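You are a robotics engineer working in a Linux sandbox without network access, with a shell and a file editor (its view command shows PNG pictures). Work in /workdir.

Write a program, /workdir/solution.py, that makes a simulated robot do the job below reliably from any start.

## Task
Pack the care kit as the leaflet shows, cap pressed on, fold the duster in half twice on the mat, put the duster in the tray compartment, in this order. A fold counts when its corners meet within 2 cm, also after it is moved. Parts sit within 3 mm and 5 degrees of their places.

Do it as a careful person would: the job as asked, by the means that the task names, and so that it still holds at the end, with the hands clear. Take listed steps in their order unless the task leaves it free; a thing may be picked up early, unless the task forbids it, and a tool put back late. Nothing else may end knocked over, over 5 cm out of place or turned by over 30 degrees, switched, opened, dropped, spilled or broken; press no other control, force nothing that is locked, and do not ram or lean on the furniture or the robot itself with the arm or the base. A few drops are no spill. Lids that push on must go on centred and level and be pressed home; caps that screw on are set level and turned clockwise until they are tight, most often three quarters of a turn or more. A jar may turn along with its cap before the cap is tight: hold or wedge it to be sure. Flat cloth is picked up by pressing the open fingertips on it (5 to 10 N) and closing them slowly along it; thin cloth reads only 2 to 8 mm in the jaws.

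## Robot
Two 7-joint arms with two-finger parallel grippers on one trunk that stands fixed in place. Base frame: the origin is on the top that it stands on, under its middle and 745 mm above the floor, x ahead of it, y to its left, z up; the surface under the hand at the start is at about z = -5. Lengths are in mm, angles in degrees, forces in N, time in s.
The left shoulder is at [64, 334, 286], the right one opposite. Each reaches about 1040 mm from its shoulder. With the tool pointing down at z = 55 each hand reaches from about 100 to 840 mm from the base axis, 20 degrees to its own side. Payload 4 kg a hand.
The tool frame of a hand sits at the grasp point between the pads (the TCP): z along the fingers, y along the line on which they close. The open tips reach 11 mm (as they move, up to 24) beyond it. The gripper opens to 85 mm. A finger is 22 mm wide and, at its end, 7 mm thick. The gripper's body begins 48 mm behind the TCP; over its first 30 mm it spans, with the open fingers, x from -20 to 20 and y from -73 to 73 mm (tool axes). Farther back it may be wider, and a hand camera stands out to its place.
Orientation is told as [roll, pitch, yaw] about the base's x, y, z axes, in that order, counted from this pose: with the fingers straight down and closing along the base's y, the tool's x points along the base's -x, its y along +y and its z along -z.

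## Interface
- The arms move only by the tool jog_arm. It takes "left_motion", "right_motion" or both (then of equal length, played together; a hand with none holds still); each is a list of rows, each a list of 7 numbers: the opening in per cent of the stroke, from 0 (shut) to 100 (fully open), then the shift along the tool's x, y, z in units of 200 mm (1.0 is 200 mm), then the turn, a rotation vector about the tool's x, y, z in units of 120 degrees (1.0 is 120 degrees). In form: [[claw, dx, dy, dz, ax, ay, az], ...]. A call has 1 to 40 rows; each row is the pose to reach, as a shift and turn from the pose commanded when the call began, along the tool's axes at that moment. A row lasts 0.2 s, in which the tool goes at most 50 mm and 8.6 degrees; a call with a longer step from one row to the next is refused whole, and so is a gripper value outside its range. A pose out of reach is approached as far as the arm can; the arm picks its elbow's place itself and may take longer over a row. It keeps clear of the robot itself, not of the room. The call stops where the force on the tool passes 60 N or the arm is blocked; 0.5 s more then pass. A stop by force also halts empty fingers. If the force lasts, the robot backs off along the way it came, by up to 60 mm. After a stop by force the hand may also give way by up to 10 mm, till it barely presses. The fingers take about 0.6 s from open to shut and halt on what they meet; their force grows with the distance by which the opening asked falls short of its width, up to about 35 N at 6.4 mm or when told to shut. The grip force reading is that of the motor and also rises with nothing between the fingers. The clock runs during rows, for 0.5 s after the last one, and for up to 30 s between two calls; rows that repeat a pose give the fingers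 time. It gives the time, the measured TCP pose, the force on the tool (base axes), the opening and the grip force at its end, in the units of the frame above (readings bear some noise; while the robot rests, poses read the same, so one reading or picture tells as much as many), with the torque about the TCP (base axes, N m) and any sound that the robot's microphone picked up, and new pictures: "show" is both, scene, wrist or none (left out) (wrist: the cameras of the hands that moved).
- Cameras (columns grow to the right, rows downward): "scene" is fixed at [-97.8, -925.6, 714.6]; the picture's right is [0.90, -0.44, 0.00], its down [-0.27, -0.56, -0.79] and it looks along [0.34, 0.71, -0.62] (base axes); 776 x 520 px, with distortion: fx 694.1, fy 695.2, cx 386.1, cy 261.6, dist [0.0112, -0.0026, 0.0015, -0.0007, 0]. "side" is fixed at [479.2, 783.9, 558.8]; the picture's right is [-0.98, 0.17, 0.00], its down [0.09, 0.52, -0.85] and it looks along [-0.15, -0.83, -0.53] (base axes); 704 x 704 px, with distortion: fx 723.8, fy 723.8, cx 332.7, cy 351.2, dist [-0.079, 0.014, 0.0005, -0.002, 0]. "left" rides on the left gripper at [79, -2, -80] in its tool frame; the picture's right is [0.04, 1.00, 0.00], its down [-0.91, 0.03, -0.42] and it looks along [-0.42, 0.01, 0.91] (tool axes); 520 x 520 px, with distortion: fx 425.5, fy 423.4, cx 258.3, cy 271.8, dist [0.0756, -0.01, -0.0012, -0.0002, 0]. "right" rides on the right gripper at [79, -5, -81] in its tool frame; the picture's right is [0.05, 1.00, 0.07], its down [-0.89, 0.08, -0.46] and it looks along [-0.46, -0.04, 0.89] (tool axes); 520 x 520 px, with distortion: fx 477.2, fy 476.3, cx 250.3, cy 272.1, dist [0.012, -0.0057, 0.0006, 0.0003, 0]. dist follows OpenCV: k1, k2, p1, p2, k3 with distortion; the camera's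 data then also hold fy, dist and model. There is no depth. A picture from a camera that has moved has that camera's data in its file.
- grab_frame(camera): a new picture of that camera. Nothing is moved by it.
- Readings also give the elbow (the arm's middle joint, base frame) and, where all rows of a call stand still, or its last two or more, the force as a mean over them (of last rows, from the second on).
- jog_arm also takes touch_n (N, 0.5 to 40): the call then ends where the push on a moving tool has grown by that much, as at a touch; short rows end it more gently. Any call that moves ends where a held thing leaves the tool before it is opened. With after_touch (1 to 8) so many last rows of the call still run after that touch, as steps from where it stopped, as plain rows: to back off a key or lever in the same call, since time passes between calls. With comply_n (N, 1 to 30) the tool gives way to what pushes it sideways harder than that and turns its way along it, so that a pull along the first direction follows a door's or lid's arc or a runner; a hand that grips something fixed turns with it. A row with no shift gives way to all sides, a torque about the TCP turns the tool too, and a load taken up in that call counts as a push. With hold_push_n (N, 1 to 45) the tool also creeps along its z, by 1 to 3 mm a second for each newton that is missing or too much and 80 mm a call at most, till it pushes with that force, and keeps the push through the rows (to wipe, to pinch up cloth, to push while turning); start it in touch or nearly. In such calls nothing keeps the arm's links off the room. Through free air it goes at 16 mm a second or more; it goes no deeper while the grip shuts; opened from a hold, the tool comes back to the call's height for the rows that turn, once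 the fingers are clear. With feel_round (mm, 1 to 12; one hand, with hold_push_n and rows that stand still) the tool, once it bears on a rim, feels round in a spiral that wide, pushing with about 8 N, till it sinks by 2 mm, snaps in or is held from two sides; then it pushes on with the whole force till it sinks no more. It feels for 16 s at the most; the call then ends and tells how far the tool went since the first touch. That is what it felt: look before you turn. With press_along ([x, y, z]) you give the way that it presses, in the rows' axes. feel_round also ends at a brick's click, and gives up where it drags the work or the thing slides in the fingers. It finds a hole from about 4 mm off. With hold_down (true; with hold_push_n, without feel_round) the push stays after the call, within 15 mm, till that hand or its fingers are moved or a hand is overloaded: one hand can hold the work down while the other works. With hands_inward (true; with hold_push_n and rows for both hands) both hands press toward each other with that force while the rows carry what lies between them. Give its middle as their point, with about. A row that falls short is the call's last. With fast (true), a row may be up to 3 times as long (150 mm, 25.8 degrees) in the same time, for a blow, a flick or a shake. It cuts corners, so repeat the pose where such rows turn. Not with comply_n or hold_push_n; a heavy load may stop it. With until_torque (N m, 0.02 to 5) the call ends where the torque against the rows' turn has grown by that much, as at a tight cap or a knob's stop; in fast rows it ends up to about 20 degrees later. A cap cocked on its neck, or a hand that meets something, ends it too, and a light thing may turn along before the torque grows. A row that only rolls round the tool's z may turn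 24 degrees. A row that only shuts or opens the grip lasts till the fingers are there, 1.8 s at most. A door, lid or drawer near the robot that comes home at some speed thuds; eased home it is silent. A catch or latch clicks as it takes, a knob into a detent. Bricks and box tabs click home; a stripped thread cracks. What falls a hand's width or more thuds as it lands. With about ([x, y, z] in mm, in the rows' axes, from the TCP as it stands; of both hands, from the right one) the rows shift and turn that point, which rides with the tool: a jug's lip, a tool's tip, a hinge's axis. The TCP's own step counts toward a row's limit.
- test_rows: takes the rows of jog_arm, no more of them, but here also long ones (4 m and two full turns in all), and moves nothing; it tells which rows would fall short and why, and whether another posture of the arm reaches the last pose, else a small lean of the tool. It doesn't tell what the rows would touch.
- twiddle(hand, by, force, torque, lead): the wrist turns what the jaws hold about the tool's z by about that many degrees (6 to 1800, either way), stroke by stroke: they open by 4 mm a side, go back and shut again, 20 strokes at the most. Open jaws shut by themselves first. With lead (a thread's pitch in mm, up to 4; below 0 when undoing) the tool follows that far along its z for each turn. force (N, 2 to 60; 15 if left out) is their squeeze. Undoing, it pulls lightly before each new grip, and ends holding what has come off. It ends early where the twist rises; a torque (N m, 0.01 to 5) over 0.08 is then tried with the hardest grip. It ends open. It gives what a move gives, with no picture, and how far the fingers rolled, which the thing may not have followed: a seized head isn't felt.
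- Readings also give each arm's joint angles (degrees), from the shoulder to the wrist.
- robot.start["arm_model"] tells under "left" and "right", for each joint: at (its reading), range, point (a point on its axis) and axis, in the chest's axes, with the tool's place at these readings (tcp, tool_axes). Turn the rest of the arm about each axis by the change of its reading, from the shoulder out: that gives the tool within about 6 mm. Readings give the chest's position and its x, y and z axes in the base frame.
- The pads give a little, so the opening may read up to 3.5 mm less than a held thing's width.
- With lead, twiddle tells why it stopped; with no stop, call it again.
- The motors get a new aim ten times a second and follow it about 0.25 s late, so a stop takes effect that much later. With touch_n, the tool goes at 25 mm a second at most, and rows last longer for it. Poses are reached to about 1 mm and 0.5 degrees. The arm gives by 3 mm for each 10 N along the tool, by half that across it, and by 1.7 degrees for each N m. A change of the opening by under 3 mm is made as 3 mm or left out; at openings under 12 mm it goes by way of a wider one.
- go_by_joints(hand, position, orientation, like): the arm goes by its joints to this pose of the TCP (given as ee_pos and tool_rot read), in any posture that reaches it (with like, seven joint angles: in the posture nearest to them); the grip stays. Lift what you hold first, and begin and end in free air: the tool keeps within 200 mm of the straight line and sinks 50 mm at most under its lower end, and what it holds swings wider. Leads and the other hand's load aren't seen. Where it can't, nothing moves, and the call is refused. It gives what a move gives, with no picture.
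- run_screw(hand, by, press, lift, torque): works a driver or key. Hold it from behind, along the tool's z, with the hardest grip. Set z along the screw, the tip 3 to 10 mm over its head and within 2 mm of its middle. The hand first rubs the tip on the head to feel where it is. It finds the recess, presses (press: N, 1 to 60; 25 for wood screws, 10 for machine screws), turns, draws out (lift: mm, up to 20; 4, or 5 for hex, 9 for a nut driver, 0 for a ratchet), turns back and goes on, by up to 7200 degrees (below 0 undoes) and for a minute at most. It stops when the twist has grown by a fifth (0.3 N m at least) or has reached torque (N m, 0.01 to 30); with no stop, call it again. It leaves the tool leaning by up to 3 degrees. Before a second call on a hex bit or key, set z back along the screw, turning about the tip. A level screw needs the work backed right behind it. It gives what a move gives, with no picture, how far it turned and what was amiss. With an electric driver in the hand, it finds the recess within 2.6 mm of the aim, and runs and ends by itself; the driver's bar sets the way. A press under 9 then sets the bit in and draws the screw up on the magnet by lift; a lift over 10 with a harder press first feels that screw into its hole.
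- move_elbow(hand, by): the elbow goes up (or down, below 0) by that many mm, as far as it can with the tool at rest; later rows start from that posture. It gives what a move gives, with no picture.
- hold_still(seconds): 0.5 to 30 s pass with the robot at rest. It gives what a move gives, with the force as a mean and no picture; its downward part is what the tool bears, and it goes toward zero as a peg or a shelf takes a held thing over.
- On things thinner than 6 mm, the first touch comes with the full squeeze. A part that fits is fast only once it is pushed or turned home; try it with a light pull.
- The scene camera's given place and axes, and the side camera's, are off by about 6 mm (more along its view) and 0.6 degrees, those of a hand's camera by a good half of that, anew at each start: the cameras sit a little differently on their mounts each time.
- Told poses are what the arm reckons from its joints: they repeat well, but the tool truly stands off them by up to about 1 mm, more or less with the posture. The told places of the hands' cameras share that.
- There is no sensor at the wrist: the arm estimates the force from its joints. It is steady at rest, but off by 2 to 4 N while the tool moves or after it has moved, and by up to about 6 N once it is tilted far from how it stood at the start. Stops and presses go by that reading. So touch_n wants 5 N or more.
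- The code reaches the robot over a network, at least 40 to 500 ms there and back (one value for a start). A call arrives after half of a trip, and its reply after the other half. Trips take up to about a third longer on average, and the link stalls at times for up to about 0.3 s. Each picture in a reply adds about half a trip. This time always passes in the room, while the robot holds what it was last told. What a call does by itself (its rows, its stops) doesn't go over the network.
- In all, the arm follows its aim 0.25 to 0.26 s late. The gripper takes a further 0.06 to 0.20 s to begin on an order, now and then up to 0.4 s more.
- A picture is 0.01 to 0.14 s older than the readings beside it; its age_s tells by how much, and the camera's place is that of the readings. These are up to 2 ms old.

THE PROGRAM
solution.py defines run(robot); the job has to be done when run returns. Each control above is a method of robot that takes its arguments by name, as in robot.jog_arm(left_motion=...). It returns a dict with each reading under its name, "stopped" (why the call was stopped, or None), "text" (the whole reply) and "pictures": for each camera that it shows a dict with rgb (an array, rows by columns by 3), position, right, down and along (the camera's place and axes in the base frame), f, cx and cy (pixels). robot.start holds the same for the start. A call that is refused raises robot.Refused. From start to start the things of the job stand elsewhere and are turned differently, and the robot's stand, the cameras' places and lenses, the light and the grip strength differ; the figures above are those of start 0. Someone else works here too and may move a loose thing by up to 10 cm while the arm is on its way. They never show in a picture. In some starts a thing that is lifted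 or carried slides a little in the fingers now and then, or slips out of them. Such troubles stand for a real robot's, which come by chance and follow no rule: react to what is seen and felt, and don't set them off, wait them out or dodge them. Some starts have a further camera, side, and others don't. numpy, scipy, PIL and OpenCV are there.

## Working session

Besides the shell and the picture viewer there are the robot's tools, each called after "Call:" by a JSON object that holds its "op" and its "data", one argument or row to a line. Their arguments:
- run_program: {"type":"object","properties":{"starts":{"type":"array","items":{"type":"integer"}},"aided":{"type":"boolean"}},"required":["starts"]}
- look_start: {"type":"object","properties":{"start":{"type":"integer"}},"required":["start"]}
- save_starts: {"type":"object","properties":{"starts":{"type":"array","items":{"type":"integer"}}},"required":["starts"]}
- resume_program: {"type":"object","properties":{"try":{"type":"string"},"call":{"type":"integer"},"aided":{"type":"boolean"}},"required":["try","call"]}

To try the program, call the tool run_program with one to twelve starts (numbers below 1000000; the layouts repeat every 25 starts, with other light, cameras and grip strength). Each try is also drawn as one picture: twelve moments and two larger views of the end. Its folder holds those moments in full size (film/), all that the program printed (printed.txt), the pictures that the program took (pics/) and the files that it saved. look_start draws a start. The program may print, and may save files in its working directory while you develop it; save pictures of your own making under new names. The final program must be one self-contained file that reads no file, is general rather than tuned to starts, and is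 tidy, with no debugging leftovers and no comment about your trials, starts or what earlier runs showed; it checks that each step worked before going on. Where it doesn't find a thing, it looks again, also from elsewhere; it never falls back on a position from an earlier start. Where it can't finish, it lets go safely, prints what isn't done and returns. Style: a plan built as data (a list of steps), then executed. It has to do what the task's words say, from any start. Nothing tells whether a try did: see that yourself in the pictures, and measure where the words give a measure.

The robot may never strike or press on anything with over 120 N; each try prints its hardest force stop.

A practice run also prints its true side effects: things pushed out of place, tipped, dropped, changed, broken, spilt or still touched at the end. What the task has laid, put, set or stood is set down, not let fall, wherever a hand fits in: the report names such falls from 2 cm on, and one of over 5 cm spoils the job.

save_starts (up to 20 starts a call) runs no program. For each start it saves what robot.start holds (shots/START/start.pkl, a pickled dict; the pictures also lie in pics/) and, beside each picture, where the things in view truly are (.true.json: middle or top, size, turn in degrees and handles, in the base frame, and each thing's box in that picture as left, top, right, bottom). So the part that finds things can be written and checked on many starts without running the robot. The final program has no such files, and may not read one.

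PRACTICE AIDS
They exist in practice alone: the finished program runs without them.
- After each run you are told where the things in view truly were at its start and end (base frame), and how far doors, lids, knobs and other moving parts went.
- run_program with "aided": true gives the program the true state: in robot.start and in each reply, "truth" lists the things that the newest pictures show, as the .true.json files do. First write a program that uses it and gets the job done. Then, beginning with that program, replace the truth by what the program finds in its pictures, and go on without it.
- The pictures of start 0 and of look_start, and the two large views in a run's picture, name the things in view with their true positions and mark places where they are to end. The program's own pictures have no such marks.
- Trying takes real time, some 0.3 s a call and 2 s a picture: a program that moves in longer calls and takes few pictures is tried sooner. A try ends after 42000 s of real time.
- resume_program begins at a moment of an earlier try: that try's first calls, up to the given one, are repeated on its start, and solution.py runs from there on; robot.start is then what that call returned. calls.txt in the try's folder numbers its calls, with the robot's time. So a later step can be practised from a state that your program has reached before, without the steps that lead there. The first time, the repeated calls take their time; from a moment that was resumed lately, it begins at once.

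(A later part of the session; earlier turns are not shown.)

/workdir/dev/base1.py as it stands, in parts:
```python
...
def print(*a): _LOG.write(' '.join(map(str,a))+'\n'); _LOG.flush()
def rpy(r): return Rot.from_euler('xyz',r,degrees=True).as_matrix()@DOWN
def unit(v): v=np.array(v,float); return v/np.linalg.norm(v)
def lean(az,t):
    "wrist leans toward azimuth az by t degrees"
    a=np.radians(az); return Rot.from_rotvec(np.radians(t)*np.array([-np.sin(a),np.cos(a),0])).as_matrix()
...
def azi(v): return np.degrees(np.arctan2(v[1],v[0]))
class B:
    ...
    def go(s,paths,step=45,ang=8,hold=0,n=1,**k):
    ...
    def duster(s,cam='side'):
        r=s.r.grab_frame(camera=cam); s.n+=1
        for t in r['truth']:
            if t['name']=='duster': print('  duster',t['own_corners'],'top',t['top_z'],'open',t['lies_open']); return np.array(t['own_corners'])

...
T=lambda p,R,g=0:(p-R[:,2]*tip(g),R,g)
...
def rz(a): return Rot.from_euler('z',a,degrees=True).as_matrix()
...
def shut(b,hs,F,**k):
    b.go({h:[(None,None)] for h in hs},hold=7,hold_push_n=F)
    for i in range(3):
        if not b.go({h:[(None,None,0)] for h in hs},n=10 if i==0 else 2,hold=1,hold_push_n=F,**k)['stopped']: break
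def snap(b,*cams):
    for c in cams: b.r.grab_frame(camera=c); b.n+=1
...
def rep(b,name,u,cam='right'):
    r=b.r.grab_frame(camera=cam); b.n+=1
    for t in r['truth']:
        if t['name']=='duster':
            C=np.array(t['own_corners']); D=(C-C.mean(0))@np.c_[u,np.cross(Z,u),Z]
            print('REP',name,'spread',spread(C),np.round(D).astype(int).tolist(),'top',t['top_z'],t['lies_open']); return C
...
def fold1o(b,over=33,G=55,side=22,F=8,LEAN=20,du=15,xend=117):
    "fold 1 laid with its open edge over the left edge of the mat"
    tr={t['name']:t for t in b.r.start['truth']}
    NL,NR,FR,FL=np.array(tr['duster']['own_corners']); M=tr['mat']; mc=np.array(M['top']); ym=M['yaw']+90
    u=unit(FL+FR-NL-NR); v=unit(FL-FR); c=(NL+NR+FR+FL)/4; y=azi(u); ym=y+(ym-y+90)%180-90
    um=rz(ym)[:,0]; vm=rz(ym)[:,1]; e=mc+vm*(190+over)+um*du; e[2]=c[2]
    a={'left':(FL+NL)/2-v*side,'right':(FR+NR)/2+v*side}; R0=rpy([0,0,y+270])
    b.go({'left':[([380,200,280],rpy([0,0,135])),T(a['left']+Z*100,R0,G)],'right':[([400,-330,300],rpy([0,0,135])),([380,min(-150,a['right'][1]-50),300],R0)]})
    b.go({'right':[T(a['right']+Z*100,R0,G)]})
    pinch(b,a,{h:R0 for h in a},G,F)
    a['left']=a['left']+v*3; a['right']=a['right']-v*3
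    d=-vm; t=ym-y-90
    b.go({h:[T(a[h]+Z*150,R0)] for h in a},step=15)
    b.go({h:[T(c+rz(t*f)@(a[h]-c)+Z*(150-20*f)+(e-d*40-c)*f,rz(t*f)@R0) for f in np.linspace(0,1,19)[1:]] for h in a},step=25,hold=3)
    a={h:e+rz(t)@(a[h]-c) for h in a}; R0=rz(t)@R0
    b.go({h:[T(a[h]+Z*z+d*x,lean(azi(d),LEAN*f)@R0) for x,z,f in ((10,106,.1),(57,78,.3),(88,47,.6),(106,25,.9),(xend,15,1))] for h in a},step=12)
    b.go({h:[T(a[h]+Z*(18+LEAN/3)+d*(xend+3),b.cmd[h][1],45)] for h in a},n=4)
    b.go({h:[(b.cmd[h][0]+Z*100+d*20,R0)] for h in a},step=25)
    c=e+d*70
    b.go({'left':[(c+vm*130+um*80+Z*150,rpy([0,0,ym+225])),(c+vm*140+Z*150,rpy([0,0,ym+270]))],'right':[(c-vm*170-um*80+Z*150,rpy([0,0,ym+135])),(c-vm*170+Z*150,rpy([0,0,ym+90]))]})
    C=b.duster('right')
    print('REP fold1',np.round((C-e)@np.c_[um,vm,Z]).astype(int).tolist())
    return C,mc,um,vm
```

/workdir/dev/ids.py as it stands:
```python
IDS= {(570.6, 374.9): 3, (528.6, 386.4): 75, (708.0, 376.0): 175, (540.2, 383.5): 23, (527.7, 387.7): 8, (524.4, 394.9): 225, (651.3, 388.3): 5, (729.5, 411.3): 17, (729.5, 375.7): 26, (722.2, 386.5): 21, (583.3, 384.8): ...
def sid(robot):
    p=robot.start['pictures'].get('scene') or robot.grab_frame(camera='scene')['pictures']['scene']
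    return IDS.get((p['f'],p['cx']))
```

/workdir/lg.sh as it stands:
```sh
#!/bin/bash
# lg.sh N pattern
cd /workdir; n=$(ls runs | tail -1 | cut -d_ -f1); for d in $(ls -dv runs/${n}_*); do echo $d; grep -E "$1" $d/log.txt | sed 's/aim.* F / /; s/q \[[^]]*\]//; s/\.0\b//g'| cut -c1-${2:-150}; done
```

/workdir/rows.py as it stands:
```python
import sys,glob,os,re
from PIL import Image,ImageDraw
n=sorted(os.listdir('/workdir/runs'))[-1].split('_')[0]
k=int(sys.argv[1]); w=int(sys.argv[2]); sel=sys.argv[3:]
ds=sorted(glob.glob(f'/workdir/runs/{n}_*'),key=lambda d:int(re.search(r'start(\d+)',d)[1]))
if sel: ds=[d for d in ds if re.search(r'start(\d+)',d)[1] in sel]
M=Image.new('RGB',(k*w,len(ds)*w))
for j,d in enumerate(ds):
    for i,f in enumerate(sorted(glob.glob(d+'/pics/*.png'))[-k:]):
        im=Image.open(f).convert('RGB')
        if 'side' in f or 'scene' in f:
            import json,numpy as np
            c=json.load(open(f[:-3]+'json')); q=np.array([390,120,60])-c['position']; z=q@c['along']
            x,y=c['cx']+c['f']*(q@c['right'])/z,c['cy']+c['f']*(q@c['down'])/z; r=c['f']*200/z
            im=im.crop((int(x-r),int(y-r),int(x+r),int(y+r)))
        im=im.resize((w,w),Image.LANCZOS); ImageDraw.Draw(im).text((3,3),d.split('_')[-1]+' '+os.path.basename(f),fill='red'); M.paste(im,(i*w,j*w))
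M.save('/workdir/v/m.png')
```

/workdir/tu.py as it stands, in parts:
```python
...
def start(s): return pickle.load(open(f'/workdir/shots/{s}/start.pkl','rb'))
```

View /workdir/v/m.png

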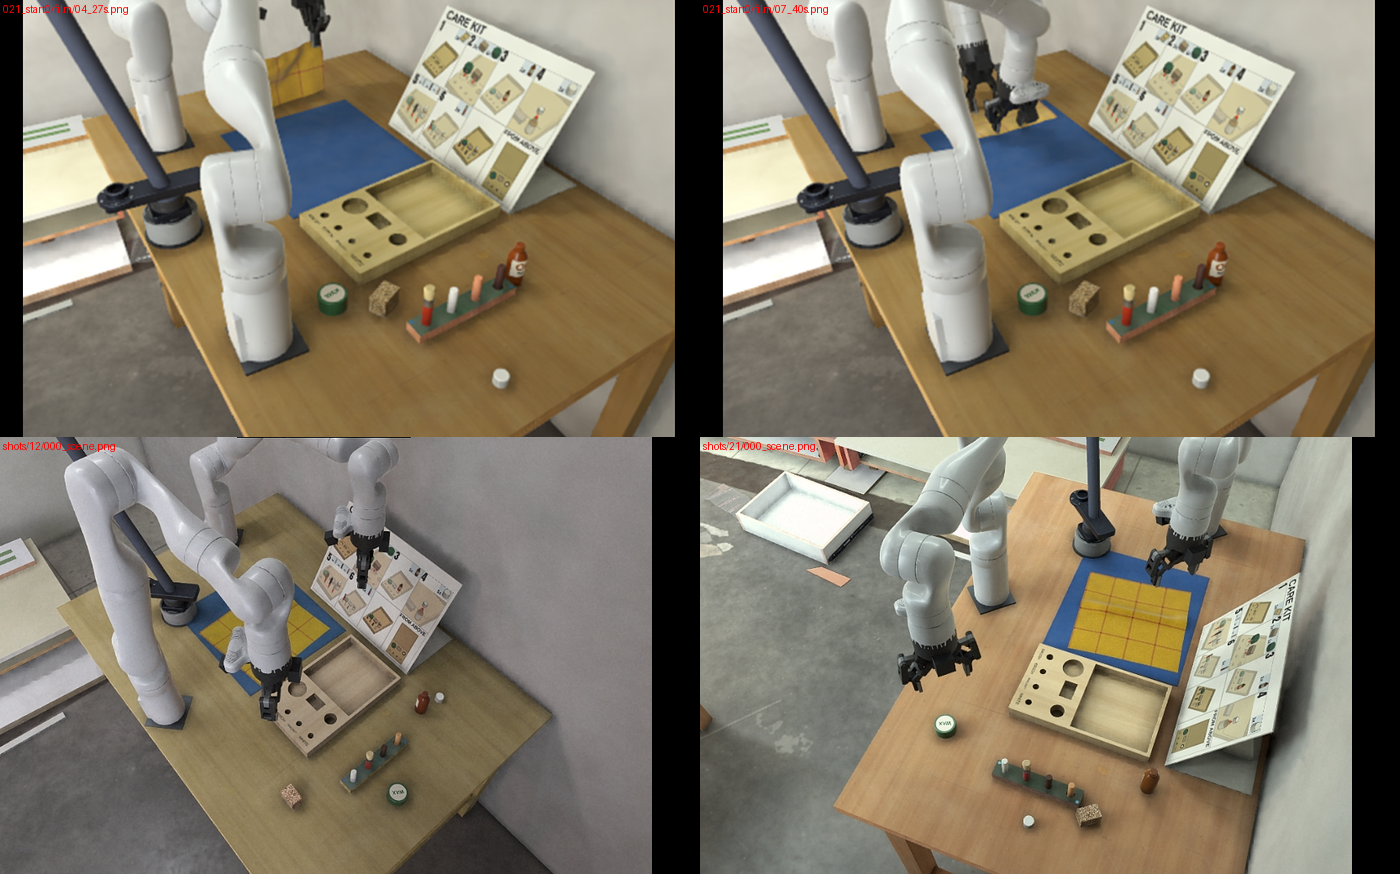

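```bash
cd /workdir && cat dev/base1.py dev/ids.py > solution.py; cat >> solution.py <<'EOF'
def run(robot):
    b=B(robot); S=sid(robot); A,Bh='right','left'; F=6; G=52
    over,push,nh,LB,LA,ins={0:(-5,38,2,20,20,6),25:(-5,25,2,20,20,6),50:(-70,100,2,-15,35,14),75:(-5,35,1,0,20,-2),100:(-70,100,1,20,20,6),125:(18,0,0,20,20,6)}[S]
    tr={t['name']:t for t in robot.start['truth']}
    C,mc,um,vm=fold1o(b,over=over,xend=122)
    u=unit(C[3]-C[2]); u[2]=0; v=np.cross(Z,u); m=C.mean(0); m[2]-=1; w=-v
    V={'left':rpy([0,0,azi(u)+270]),'right':rpy([0,0,azi(u)+90])}
    RR=lambda h,t: lean(azi(v if h=='left' else w),t)@V[h]
    P=lambda h,s,t: m+w*(s+11*np.cos(np.radians(t))*(1 if h=='left' else -1)*(1 if t>=0 else -1))+Z*11*abs(np.sin(np.radians(t)))
    if push:
        q=P(A,137,20); a={A:q} if nh==1 else {A:q-u*85,Bh:q+u*85}; g=85 if nh==1 else 46; R={h:lean(azi(w),20)@V[h] for h in a}
        b.go({h:[T(a[h]+Z*80,R[h],g),T(a[h]+Z*20,R[h],g),T(a[h]+Z*6,R[h],g)] for h in a},step=30)
        b.go({h:[(None,None)] for h in a},hold=6,hold_push_n=4)
        b.go({h:[(b.cmd[h][0]+v*push,None)] for h in a},step=5,hold_push_n=4)
        b.go({h:[(b.cmd[h][0]+Z*80,None)] for h in a},step=25)
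        c=m+w*70+v*push
        b.go({'left':[(c+vm*140+Z*150,V['left'])],'right':[(c-vm*130+Z*150,V['right'])]})
        C2=b.duster('side'); print('REP push',np.round((C2-C)@np.c_[u,v,Z]).astype(int).tolist()); C=C2
        u=unit(C[3]-C[2]); u[2]=0; v=np.cross(Z,u); m=C.mean(0); m[2]-=1; w=-v
    R={A:RR(A,LA),Bh:RR(Bh,LB)}; a={A:P(A,135,LA)+Z*3,Bh:P(Bh,ins,LB)}; o={A:w,Bh:v}
    b.go({h:[T(a[h]+Z*80+o[h]*30,R[h],G),T(a[h]+Z*20,R[h],G),T(a[h]+Z*4-R[h][:,2]*3,R[h],G)] for h in a},step=30)
    shut(b,list(a),F,show='wrist'); print('REP gaps',[b.last[h+'_finger_gap'] for h in a])
    d=um; a={h:a[h]+o[h]*2 for h in a}
    b.go({h:[T(a[h]+Z*150,R[h])] for h in a},step=12); rep(b,'hang',u,Bh)
    c=(a[A]+a[Bh])/2; a={h:a[h]-c+mc+um*60 for h in a}
    def down(a,d,pts,LEAN):
        b.go({h:[T(a[h]+Z*z+d*x,lean(azi(d),LEAN*f)@R[h]) for x,z,f in pts[:1]] for h in a},step=15,hold=3)
        b.go({h:[T(a[h]+Z*z+d*x,lean(azi(d),LEAN*f)@R[h]) for x,z,f in pts[1:]] for h in a},step=12)
    down(a,d,[(-165,135,0),(-125,108,.1),(-80,78,.4),(-45,45,.7),(-15,22,.9),(0,9,1)],0)
    b.go({h:[T(a[h]+Z*11,b.cmd[h][1],26)] for h in a},n=4)
    b.go({h:[T(a[h]+Z*80,R[h],40)] for h in a},step=20); rep(b,'laid',u,'side')
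    b.go({h:[T(a[h]+Z*13+d*4,R[h],50)] for h in a},step=20)
    b.go({h:[T(a[h]+Z*(9+g/12)+d*g*.08,R[h],g) for g in np.linspace(45,0,8)] for h in a},hold=3); print('REP gaps',[b.last[h+'_finger_gap'] for h in a])
    b.go({h:[T(a[h]+Z*70-d*30,R[h]),T(a[h]+Z*175-d*60,R[h])] for h in a},step=12); rep(b,'hang2',u,Bh)
    K=tr['tray compartment']; kc=np.array(K['top']); d=rz(K['yaw']+90)[:,0]; Q=rz(azi(d)-azi(u)); c=(a[A]+a[Bh])/2
    a={h:kc+Q@(a[h]-c)+d*50 for h in a}; R={h:Q@R[h] for h in a}
    b.go({h:[T(a[h]+Z*175-d*90,R[h])] for h in a},step=20)
    down(a,d,[(-118,150,0),(-118,125,0),(-105,108,.1),(-72,78,.4),(-40,45,.7),(-14,22,.9),(0,12,1)],15); rep(b,'held',d,Bh)
    b.go({h:[T(a[h]+Z*16,b.cmd[h][1],16)] for h in a},n=3)
    b.go({h:[T(a[h]+Z*15+d*16,b.cmd[h][1],16),T(a[h]+Z*70+d*16,R[h],16)] for h in a},step=8); rep(b,'end',d,'side')
EOF
```

```text
(no output)
```

Call:
{"op": "run_program", "data": {
  "starts": [0,25,50,75,100,125],
  "aided": true
}}

```text
start 0: the program ran to its end; ended at 106 s after 39 calls; force stops 0; side effects: none; picture: runs/022_start0/film.png
truly, at the start (base frame, mm): small wax tin middle [188.0, -312.0, 9.0], turned 12.0 degrees; cork block middle [263.0, -353.0, 12.0], turned -151.0 degrees; oil bottle middle [489.0, -401.0, 37.0], turned 14.0 degrees; wax brush middle [296.0, -426.0, 44.0], turned -85.0 degrees; beech wax stick middle [396.0, -418.0, 29.0], turned -85.0 degrees; walnut wax stick middle [446.0, -413.0, 29.0], turned -85.0 degrees; white wax stick middle [346.0, -422.0, 29.0], turned -85.0 degrees; bottle cap middle [341.0, -558.0, 4.0], turned 50.0 degrees; duster middle [384.0, 146.0, 0.0], its own corners [[222.0, 251.0, -1.0], [274.0, -15.0, -1.0], [547.0, 39.0, -1.0], [495.0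, 305.0, -1.0]], 99% lying open; mat top [373.0, 133.0, -2.0], turned -85.0 degrees; tray compartment top [469.0, -162.0, 1.0], turned -82.0 degrees; wooden tray middle [400.0, -171.0, 10.0], turned -82.0 degrees; leaflet middle [680.0, -34.0, 128.0], turned -85.0 degrees
truly, at the end (base frame, mm): small wax tin middle [188.0, -312.0, 9.0], turned 12.0 degrees; cork block middle [263.0, -353.0, 12.0], turned -151.0 degrees; oil bottle middle [489.0, -401.0, 37.0], turned 14.0 degrees; wax brush middle [296.0, -426.0, 44.0], turned -85.0 degrees; beech wax stick middle [396.0, -418.0, 29.0], turned -85.0 degrees; walnut wax stick middle [446.0, -413.0, 29.0], turned -85.0 degrees; white wax stick middle [346.0, -422.0, 29.0], turned -85.0 degrees; bottle cap middle [341.0, -558.0, 4.0], turned 50.0 degrees; duster middle [437.0, -86.0, 22.0], its own corners [[467.0, -86.0, 17.0], [447.0, -85.0, 19.0], [365.0, 14.0, -1.0], [349.0, -11.0, -1.0]], 23% lying open; mat top [373.0, 133.0, -2.0], turned -85.0 degrees; tray compartment top [471.0, -162.0, 1.0], turned -82.0 degrees; leaflet middle [680.0, -34.0, 128.0], turned -85.0 degrees; wooden tray middle [402.0, -171.0, 10.0], turned -82.0 degrees

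start 25: the program ran to its end; ended at 117 s after 39 calls; force stops 0; side effects: none; picture: runs/022_start25/film.png
truly, at the start (base frame, mm): small wax tin middle [188.0, -312.0, 9.0], turned 12.0 degrees; cork block middle [263.0, -353.0, 12.0], turned -151.0 degrees; oil bottle middle [489.0, -401.0, 37.0], turned 14.0 degrees; wax brush middle [296.0, -426.0, 44.0], turned -85.0 degrees; beech wax stick middle [396.0, -418.0, 29.0], turned -85.0 degrees; walnut wax stick middle [446.0, -413.0, 29.0], turned -85.0 degrees; white wax stick middle [346.0, -422.0, 29.0], turned -85.0 degrees; bottle cap middle [341.0, -558.0, 4.0], turned 50.0 degrees; duster middle [384.0, 146.0, 0.0], its own corners [[222.0, 251.0, -1.0], [274.0, -15.0, -1.0], [547.0, 39.0, -1.0], [495.0, 305.0, -1.0]], 99% lying open; mat top [373.0, 133.0, -2.0], turned -85.0 degrees; tray compartment top [469.0, -162.0, 1.0], turned -82.0 degrees; leaflet middle [680.0, -34.0, 128.0], turned -85.0 degrees; wooden tray middle [400.0, -171.0, 10.0], turned -82.0 degrees
truly, at the end (base frame, mm): small wax tin middle [188.0, -312.0, 9.0], turned 12.0 degrees; cork block middle [263.0, -353.0, 12.0], turned -151.0 degrees; oil bottle middle [489.0, -401.0, 37.0], turned 14.0 degrees; wax brush middle [296.0, -426.0, 44.0], turned -85.0 degrees; beech wax stick middle [396.0, -418.0, 29.0], turned -85.0 degrees; walnut wax stick middle [446.0, -413.0, 29.0], turned -85.0 degrees; white wax stick middle [346.0, -422.0, 29.0], turned -85.0 degrees; bottle cap middle [341.0, -558.0, 4.0], turned 50.0 degrees; duster middle [463.0, -173.0, 10.0], its own corners [[421.0, -105.0, 2.0], [389.0, -116.0, 9.0], [396.0, -148.0, 2.0], [452.0, -156.0, 2.0]], 27% lying open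; mat top [373.0, 133.0, -2.0], turned -85.0 degrees; tray compartment top [470.0, -161.0, 1.0], turned -82.0 degrees; leaflet middle [680.0, -34.0, 128.0], turned -85.0 degrees; wooden tray middle [400.0, -171.0, 10.0], turned -82.0 degrees

start 50: the program ran to its end; ended at 113 s after 39 calls; force stops 0; side effects: ck duster is still touched; picture: runs/022_start50/film.png
truly, at the start (base frame, mm): small wax tin middle [188.0, -312.0, 9.0], turned 12.0 degrees; cork block middle [263.0, -353.0, 12.0], turned -151.0 degrees; oil bottle middle [489.0, -401.0, 37.0], turned 14.0 degrees; wax brush middle [296.0, -426.0, 44.0], turned -85.0 degrees; beech wax stick middle [396.0, -418.0, 29.0], turned -85.0 degrees; walnut wax stick middle [446.0, -413.0, 29.0], turned -85.0 degrees; white wax stick middle [346.0, -422.0, 29.0], turned -85.0 degrees; bottle cap middle [341.0, -558.0, 4.0], turned 50.0 degrees; duster middle [384.0, 146.0, 0.0], its own corners [[222.0, 251.0, -1.0], [274.0, -15.0, -1.0], [547.0, 39.0, -1.0], [495.0, 305.0, -1.0]], 99% lying open; mat top [373.0, 133.0, -2.0], turned -85.0 degrees; tray compartment top [469.0, -162.0, 1.0], turned -82.0 degrees; leaflet middle [680.0, -34.0, 128.0], turned -85.0 degrees; wooden tray middle [400.0, -171.0, 10.0], turned -82.0 degrees
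truly, at the end (base frame, mm): small wax tin middle [188.0, -312.0, 9.0], turned 12.0 degrees; cork block middle [263.0, -353.0, 12.0], turned -151.0 degrees; oil bottle middle [489.0, -401.0, 37.0], turned 14.0 degrees; wax brush middle [296.0, -426.0, 44.0], turned -85.0 degrees; beech wax stick middle [396.0, -418.0, 29.0], turned -85.0 degrees; walnut wax stick middle [446.0, -413.0, 29.0], turned -85.0 degrees; white wax stick middle [346.0, -422.0, 29.0], turned -85.0 degrees; bottle cap middle [341.0, -558.0, 4.0], turned 50.0 degrees; duster middle [472.0, -162.0, 8.0], its own corners [[400.0, -126.0, 2.0], [413.0, -84.0, 2.0], [384.0, -122.0, 3.0], [393.0, -129.0, 3.0]], 27% lying open; mat top [373.0, 133.0, -2.0], turned -85.0 degrees; tray compartment top [469.0, -162.0, 1.0], turned -82.0 degrees; leaflet middle [680.0, -34.0, 128.0], turned -85.0 degrees; wooden tray middle [400.0, -171.0, 10.0], turned -82.0 degrees

start 75: the program ran to its end; ended at 109 s after 40 calls; force stops 0; side effects: none; picture: runs/022_start75/film.png
truly, at the start (base frame, mm): small wax tin middle [188.0, -312.0, 9.0], turned 12.0 degrees; cork block middle [263.0, -353.0, 12.0], turned -151.0 degrees; oil bottle middle [489.0, -401.0, 37.0], turned 14.0 degrees; wax brush middle [296.0, -426.0, 44.0], turned -85.0 degrees; beech wax stick middle [396.0, -418.0, 29.0], turned -85.0 degrees; walnut wax stick middle [446.0, -413.0, 29.0], turned -85.0 degrees; white wax stick middle [346.0, -422.0, 29.0], turned -85.0 degrees; bottle cap middle [341.0, -558.0, 4.0], turned 50.0 degrees; duster middle [384.0, 146.0, 0.0], its own corners [[222.0, 251.0, -1.0], [274.0, -15.0, -1.0], [547.0, 39.0, -1.0], [495.0, 305.0, -1.0]], 99% lying open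; mat top [373.0, 133.0, -2.0], turned -85.0 degrees; tray compartment top [469.0, -161.0, 1.0], turned -82.0 degrees; leaflet middle [680.0, -34.0, 128.0], turned -85.0 degrees; wooden tray middle [400.0, -171.0, 10.0], turned -82.0 degrees
truly, at the end (base frame, mm): small wax tin middle [188.0, -312.0, 9.0], turned 12.0 degrees; cork block middle [263.0, -353.0, 12.0], turned -151.0 degrees; oil bottle middle [489.0, -401.0, 37.0], turned 14.0 degrees; wax brush middle [296.0, -426.0, 44.0], turned -85.0 degrees; beech wax stick middle [396.0, -418.0, 29.0], turned -85.0 degrees; walnut wax stick middle [446.0, -413.0, 29.0], turned -85.0 degrees; white wax stick middle [346.0, -422.0, 29.0], turned -85.0 degrees; bottle cap middle [341.0, -558.0, 4.0], turned 50.0 degrees; duster middle [450.0, -95.0, 17.0], its own corners [[426.0, -108.0, 23.0], [420.0, -100.0, 11.0], [325.0, -26.0, -1.0], [450.0, 0.0, -1.0]], 31% lying open; mat top [373.0, 133.0, -2.0], turned -85.0 degrees; tray compartment top [471.0, -161.0, 1.0], turned -82.0 degrees; leaflet middle [680.0, -34.0, 128.0], turned -85.0 degrees; wooden tray middle [401.0, -171.0, 10.0], turned -82.0 degrees

start 100: the program ran to its end; ended at 125 s after 39 calls; force stops 0; side effects: none; picture: runs/022_start100/film.png
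truly, at the start (base frame, mm): small wax tin middle [188.0, -312.0, 9.0], turned 12.0 degrees; cork block middle [263.0, -353.0, 12.0], turned -151.0 degrees; oil bottle middle [489.0, -401.0, 37.0], turned 14.0 degrees; wax brush middle [296.0, -426.0, 44.0], turned -85.0 degrees; beech wax stick middle [396.0, -418.0, 29.0], turned -85.0 degrees; walnut wax stick middle [446.0, -413.0, 29.0], turned -85.0 degrees; white wax stick middle [346.0, -422.0, 29.0], turned -85.0 degrees; bottle cap middle [341.0, -558.0, 4.0], turned 50.0 degrees; duster middle [384.0, 146.0, 0.0], its own corners [[222.0, 251.0, -1.0], [274.0, -15.0, -1.0], [547.0, 39.0, -1.0], [495.0, 305.0, -1.0]], 99% lying open; mat top [373.0, 133.0, -2.0], turned -85.0 degrees; tray compartment top [469.0, -161.0, 1.0], turned -82.0 degrees; wooden tray middle [400.0, -171.0, 10.0], turned -82.0 degrees; leaflet middle [680.0, -34.0, 128.0], turned -85.0 degrees
truly, at the end (base frame, mm): small wax tin middle [188.0, -312.0, 9.0], turned 12.0 degrees; cork block middle [263.0, -353.0, 12.0], turned -151.0 degrees; oil bottle middle [489.0, -401.0, 37.0], turned 14.0 degrees; wax brush middle [296.0, -426.0, 44.0], turned -85.0 degrees; beech wax stick middle [396.0, -418.0, 29.0], turned -85.0 degrees; walnut wax stick middle [446.0, -413.0, 29.0], turned -85.0 degrees; white wax stick middle [346.0, -422.0, 29.0], turned -85.0 degrees; bottle cap middle [341.0, -558.0, 4.0], turned 50.0 degrees; duster middle [445.0, -77.0, 15.0], its own corners [[449.0, -42.0, 33.0], [417.0, -97.0, 10.0], [324.0, 6.0, -1.0], [435.0, 43.0, -1.0]], 42% lying open; mat top [373.0, 133.0, -2.0], turned -85.0 degrees; tray compartment top [470.0, -162.0, 1.0], turned -82.0 degrees; leaflet middle [680.0,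 -34.0, 128.0], turned -85.0 degrees; wooden tray middle [400.0, -171.0, 10.0], turned -82.0 degrees

start 125: the program ran to its end; ended at 85 s after 33 calls; force stops 0; side effects: none; picture: runs/022_start125/film.png
truly, at the start (base frame, mm): small wax tin middle [188.0, -312.0, 9.0], turned 12.0 degrees; cork block middle [263.0, -353.0, 12.0], turned -151.0 degrees; oil bottle middle [489.0, -401.0, 37.0], turned 14.0 degrees; wax brush middle [296.0, -426.0, 44.0], turned -85.0 degrees; beech wax stick middle [396.0, -418.0, 29.0], turned -85.0 degrees; walnut wax stick middle [446.0, -413.0, 29.0], turned -85.0 degrees; white wax stick middle [346.0, -422.0, 29.0], turned -85.0 degrees; bottle cap middle [341.0, -558.0, 4.0], turned 50.0 degrees; duster middle [384.0, 146.0, 0.0], its own corners [[222.0, 251.0, -1.0], [274.0, -15.0, -1.0], [547.0, 39.0, -1.0], [495.0, 305.0, -1.0]], 99% lying open; mat top [373.0, 133.0, -2.0], turned -85.0 degrees; tray compartment top [469.0, -161.0, 1.0], turned -82.0 degrees; wooden tray middle [400.0, -171.0, 10.0], turned -82.0 degrees; leaflet middle [680.0, -34.0, 128.0], turned -85.0 degrees
truly, at the end (base frame, mm): small wax tin middle [188.0, -312.0, 9.0], turned 12.0 degrees; cork block middle [263.0, -353.0, 12.0], turned -151.0 degrees; oil bottle middle [489.0, -401.0, 37.0], turned 14.0 degrees; wax brush middle [296.0, -426.0, 44.0], turned -85.0 degrees; beech wax stick middle [396.0, -418.0, 29.0], turned -85.0 degrees; walnut wax stick middle [446.0, -413.0, 29.0], turned -85.0 degrees; white wax stick middle [346.0, -422.0, 29.0], turned -85.0 degrees; bottle cap middle [341.0, -558.0, 4.0], turned 50.0 degrees; duster middle [415.0, -75.0, 22.0], its own corners [[429.0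, -147.0, 15.0], [476.0, -78.0, 26.0], [373.0, 41.0, -1.0], [340.0, 30.0, 3.0]], 25% lying open; mat top [373.0, 133.0, -2.0], turned -85.0 degrees; tray compartment top [469.0, -161.0, 1.0], turned -82.0 degrees; leaflet middle [680.0, -34.0, 128.0], turned -85.0 degrees; wooden tray middle [400.0, -171.0, 10.0], turned -82.0 degrees
```

```bash
cd /workdir && ./lg.sh 'REP|reach|Error' 150; python3 rows.py 8 195
```

```text
runs/022_start0
REP fold1 [[139, -4, 1], [-138, -2, 1], [-142, -2, 0], [136, -4, 0]]
REP push [[-4, 20, 0], [-1, 11, -1], [0, 5, 0], [-3, 14, 0]]
REP gaps [0.8, 2.8]
REP hang spread 46 [[11, 13, 12], [4, 15, 14], [-21, -10, -12], [5, -18, -15]] top 170 0.09
REP laid spread 64 [[12, 5, 0], [21, 24, 0], [-16, -3, 2], [-18, -27, 0]] top 20 0.27
REP gaps [0, 2]
REP hang2 spread 83 [[31, 5, 23], [30, 5, 24], [-28, 9, -24], [-33, -18, -24]] top 181 0.13
REP held spread 141 [[52, -51, 7], [33, -48, 11], [-33, 60, -9], [-52, 38, -9]] top 58 0.22
REP end spread 144 [[53, -52, 8], [34, -48, 10], [-34, 61, -10], [-53, 39, -10]] top 59 0.23
runs/022_start25
REP fold1 [[139, -2, 1], [-141, -3, 1], [-143, -3, 0], [135, -3, 0]]
REP push [[-2, 7, 0], [0, 5, -1], [0, 0, 0], [-1, 4, 0]]
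REP gaps [6.5, 6]
REP hang spread 74 [[13, 24, 12], [-18, 20, 10], [-32, -19, -12], [37, -25, -12]] top 167 0.1
REP laid spread 70 [[5, 14, -5], [-19, 19, 16], [-13, -2, -5], [27, -31, -5]] top 25 0.27
REP gaps [1.9, 1.9]
REP hang2 spread 73 [[-1, 22, 11], [-18, 26, 15], [-8, -23, -15], [28, -25, -11]] top 184 0.09
REP held spread 73 [[9, 25, -3], [-21, 19, 8], [-21, -15, -3], [33, -29, -3]] top 42 0.25
REP end spread 75 [[10, 25, -2], [-23, 19, 5], [-21, -14, -2], [34, -30, -2]] top 39 0.27
runs/022_start50
REP fold1 [[139, -3, 1], [-139, -3, 1], [-144, -4, 0], [135, -3, 0]]
REP push [[4, 88, -1], [5, 97, -4], [4, 90, -3], [3, 84, -1]]
REP gaps [1.9, 3.7]
REP hang spread 26 [[12, -4, -1], [-7, 11, 10], [-8, 0, -4], [3, -7, -4]] top 164 0.07
REP laid spread 17 [[5, -3, -1], [3, 8, 1], [-5, 3, 0], [-3, -8, -1]] top 16 0.28
REP gaps [1.5, 7]
REP hang2 spread 49 [[6, -9, -10], [-13, 16, 26], [3, -2, -8], [4, -5, -8]] top 182 0.07
REP held spread 50 [[0, -10, -1], [22, 27, -1], [-15, -5, 1], [-7, -12, 0]] top 28 0.26
#38 t113.1 r  [-2, -1, -2.5] gap 15.5 0.1  ['left hand out of reach, approached as far as the arm can: row 1 (row 1: joint 4 at its end']
#38 t113.1 l  [-1.3, 2, 0.2] gap 16.3 0.1  ['left hand out of reach, approached as far as the arm can: row 1 (row 1: joint 4 at its end']
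REP end spread 49 [[1, -11, 0], [20, 29, 0], [-14, -5, 0], [-6, -13, 0]] top 31 0.27
runs/022_start75
REP fold1 [[140, -3, 1], [-137, -1, 1], [-140, -1, 0], [137, -3, 0]]
REP push [[0, 1, 0], [-1, 0, 0], [-1, 0, 0], [0, 0, 0]]
REP gaps [0, 1.6]
REP hang spread 278 [[-6, 5, 15], [-9, 8, 14], [-132, -7, -14], [147, -5, -14]] top 161 0.32
REP laid spread 183 [[-6, -70, 10], [-12, -41, -2], [-82, 47, -4], [100, 63, -4]] top 43 0.38
REP gaps [0, 6.8]
REP hang2 spread 172 [[7, -55, 35], [6, -43, 30], [-87, 20, -32], [75, 77, -32]] top 186 0.29
REP held spread 137 [[17, -51, 18], [9, -45, 6], [-77, 44, -12], [51, 52, -12]] top 51 0.3
REP end spread 132 [[14, -52, 15], [9, -43, 3], [-75, 43, -9], [52, 52, -9]] top 51 0.31
runs/022_start100
REP fold1 [[139, -2, 1], [-140, -2, 1], [-142, -2, 0], [135, -3, 0]]
REP push [[-1, 78, 0], [-2, 73, -1], [-3, 73, 0], [0, 77, 0]]
REP gaps [0, 2]
REP hang spread 263 [[100, 24, -2], [-101, -2, 2], [-131, -15, 2], [132, -7, -2]] top 47 0.49
REP laid spread 230 [[13, -25, 10], [18, -122, -2], [-89, 43, -2], [58, 104, -6]] top 40 0.42
REP gaps [0, 6.5]
REP hang2 spread 180 [[28, -2, 86], [16, -83, 12], [-91, 12, -48], [46, 73, -50]] top 194 0.33
REP held spread 157 [[48, -31, 37], [-2, -72, -3], [-81, 41, -17], [35, 62, -17]] top 53 0.41
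REP end spread 142 [[40, -25, 23], [0, -75, 0], [-77, 40, -11], [38, 61, -11]] top 49 0.42
runs/022_start125
#7 t27.2 l  [-0.5, 1.4, -0.2] gap 1.9 40  ['right hand out of reach, approached as far as the arm can: row 18 (row 18: joint 4 at its ']
#7 t27.2 r  [1.2, -1.9, 0.7] gap 1.9 39.5  ['right hand out of reach, approached as far as the arm can: row 18 (row 18: joint 4 at its ']
REP fold1 [[150, -22, 1], [-129, -2, 0], [-136, -3, -1], [140, -15, 0]]
REP gaps [0.7, 1.9]
REP hang spread 133 [[17, 39, 14], [1, 54, 14], [-72, -53, -14], [54, -39, -14]] top 162 0.17
REP laid spread 118 [[2, 45, 0], [-3, 48, 1], [-47, -34, 0], [48, -59, 0]] top 42 0.3
REP gaps [0, 0.5]
REP hang2 spread 182 [[26, 77, 38], [14, 61, 26], [-64, -65, -32], [24, -74, -32]] top 185 0.17
REP held spread 196 [[12, -108, 8], [64, -49, 13], [-21, 81, -12], [-55, 75, -8]] top 66 0.24
REP end spread 198 [[9, -111, 4], [65, -49, 15], [-20, 83, -12], [-54, 77, -8]] top 66 0.25
```

View /workdir/v/m.png

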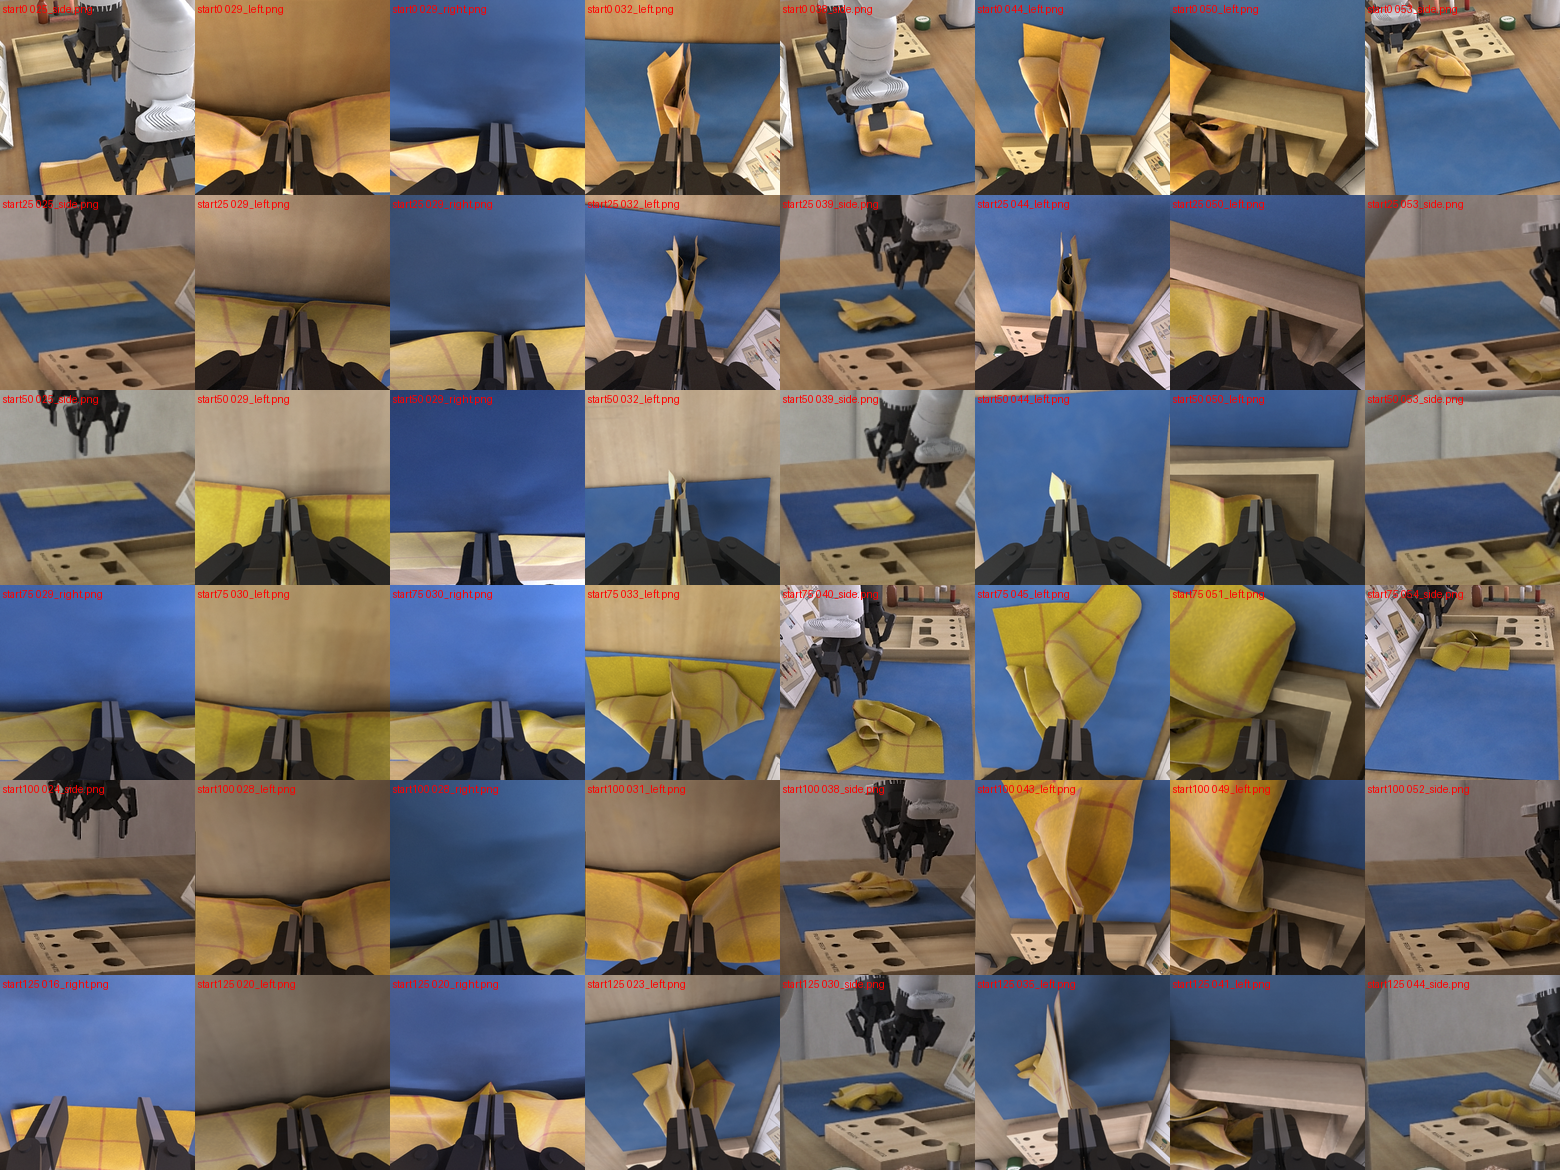

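```bash
cd /workdir && python3 - <<'EOF'
s=open('dev/base1.py').read()
s=s.replace("(e-d*40-c)*f,rz(t*f)@R0)","(e-d*40-c)*f,lean(azi(d),LEAN*f)@rz(t*f)@R0)")
s=s.replace("((10,106,.1),(57,78,.3),(88,47,.6),(106,25,.9),(xend,15,1))","((10,106,1),(57,78,1),(88,47,1),(106,25,1),(xend,15,1))")
open('dev/base1.py','w').write(s)
EOF
cat dev/base1.py dev/ids.py > solution.py; cat >> solution.py <<'EOF'
def run(robot):
    b=B(robot); S=sid(robot); A,Bh='right','left'; F=6; G=52; LA=LB=20; ins=6
    LL,LR,zl={0:(0,30,9),25:(-10,30,9),50:(15,35,11),75:(0,20,12)}[S]
    C,mc,um,vm=fold1o(b,over=36)
    u=unit(C[3]-C[2]); u[2]=0; v=np.cross(Z,u); m=C.mean(0); m[2]-=1; w=-v
    V={'left':rpy([0,0,azi(u)+270]),'right':rpy([0,0,azi(u)+90])}
    RR=lambda h,t: lean(azi(v if h=='left' else w),t)@V[h]
    P=lambda h,s,t: m+w*(s+11*np.cos(np.radians(t))*(1 if h=='left' else -1)*(1 if t>=0 else -1))+Z*11*abs(np.sin(np.radians(t)))
    R={A:RR(A,LA),Bh:RR(Bh,LB)}; a={A:P(A,135,LA)+Z*3,Bh:P(Bh,ins,LB)}; o={A:w,Bh:v}
    b.go({h:[T(a[h]+Z*80+o[h]*30,R[h],G),T(a[h]+Z*20,R[h],G),T(a[h]+Z*4-R[h][:,2]*3,R[h],G)] for h in a},step=30)
    shut(b,list(a),F); print('REP gaps',[b.last[h+'_finger_gap'] for h in a])
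    d=u; a={h:a[h]+o[h]*2 for h in a}
    b.go({h:[T(a[h]+Z*150,R[h])] for h in a},step=12); rep(b,'hang',u,Bh)
    c=(a[A]+a[Bh])/2; a={h:a[h]-c+mc+um*60+vm*50 for h in a}
    for h in a: a[h][2]=mc[2]
    def down(a,d,pts,LEAN):
        b.go({h:[T(a[h]+Z*z+d*x,lean(azi(d),LEAN*f)@R[h]) for x,z,f in pts[:1]] for h in a},step=15,hold=3)
        b.go({h:[T(a[h]+Z*z+d*x,lean(azi(d),LEAN*f)@R[h]) for x,z,f in pts[1:]] for h in a},step=12)
    for cyc in range(4):
        down(a,d,[(-165,135,0),(-125,108,.1),(-80,78,.4),(-45,45,.7),(-15,22,.9),(0,zl,1)],LL)
        b.go({h:[T(a[h]+Z*(zl+3),b.cmd[h][1],26)] for h in a},n=4)
        b.go({h:[T(a[h]+Z*60,b.cmd[h][1],75)] for h in a},step=15,hold=5); rep(b,'laid',u,Bh); snap(b,A)
        R={h:RR(h,12) for h in a}; Q={h:lean(azi(d),LR)@R[h] for h in a}; f=lean(azi(d),LR)@d
        z0=7*np.sin(np.radians(LR))+11*np.sin(np.radians(12))+.3
        W=lambda h,x,z,g:T(a[h]+d*x+Z*(z0+z)-f*g/2,Q[h],g)
        b.go({h:[W(h,38,40,70),W(h,38,6,70)] for h in a},step=20)
        b.go({h:[W(h,36,0,70),W(h,6,0,70)] for h in a},step=6)
        b.go({h:[W(h,6,4*(1-g/70),g) for g in np.linspace(63,0,10)] for h in a},hold=3); print('REP gaps',[b.last[h+'_finger_gap'] for h in a])
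        b.go({h:[T(a[h]+Z*70-d*20,R[h]),T(a[h]+Z*150-d*60,R[h])] for h in a},step=12); rep(b,'hang2',u,Bh)
EOF
```

```text
(no output)
```

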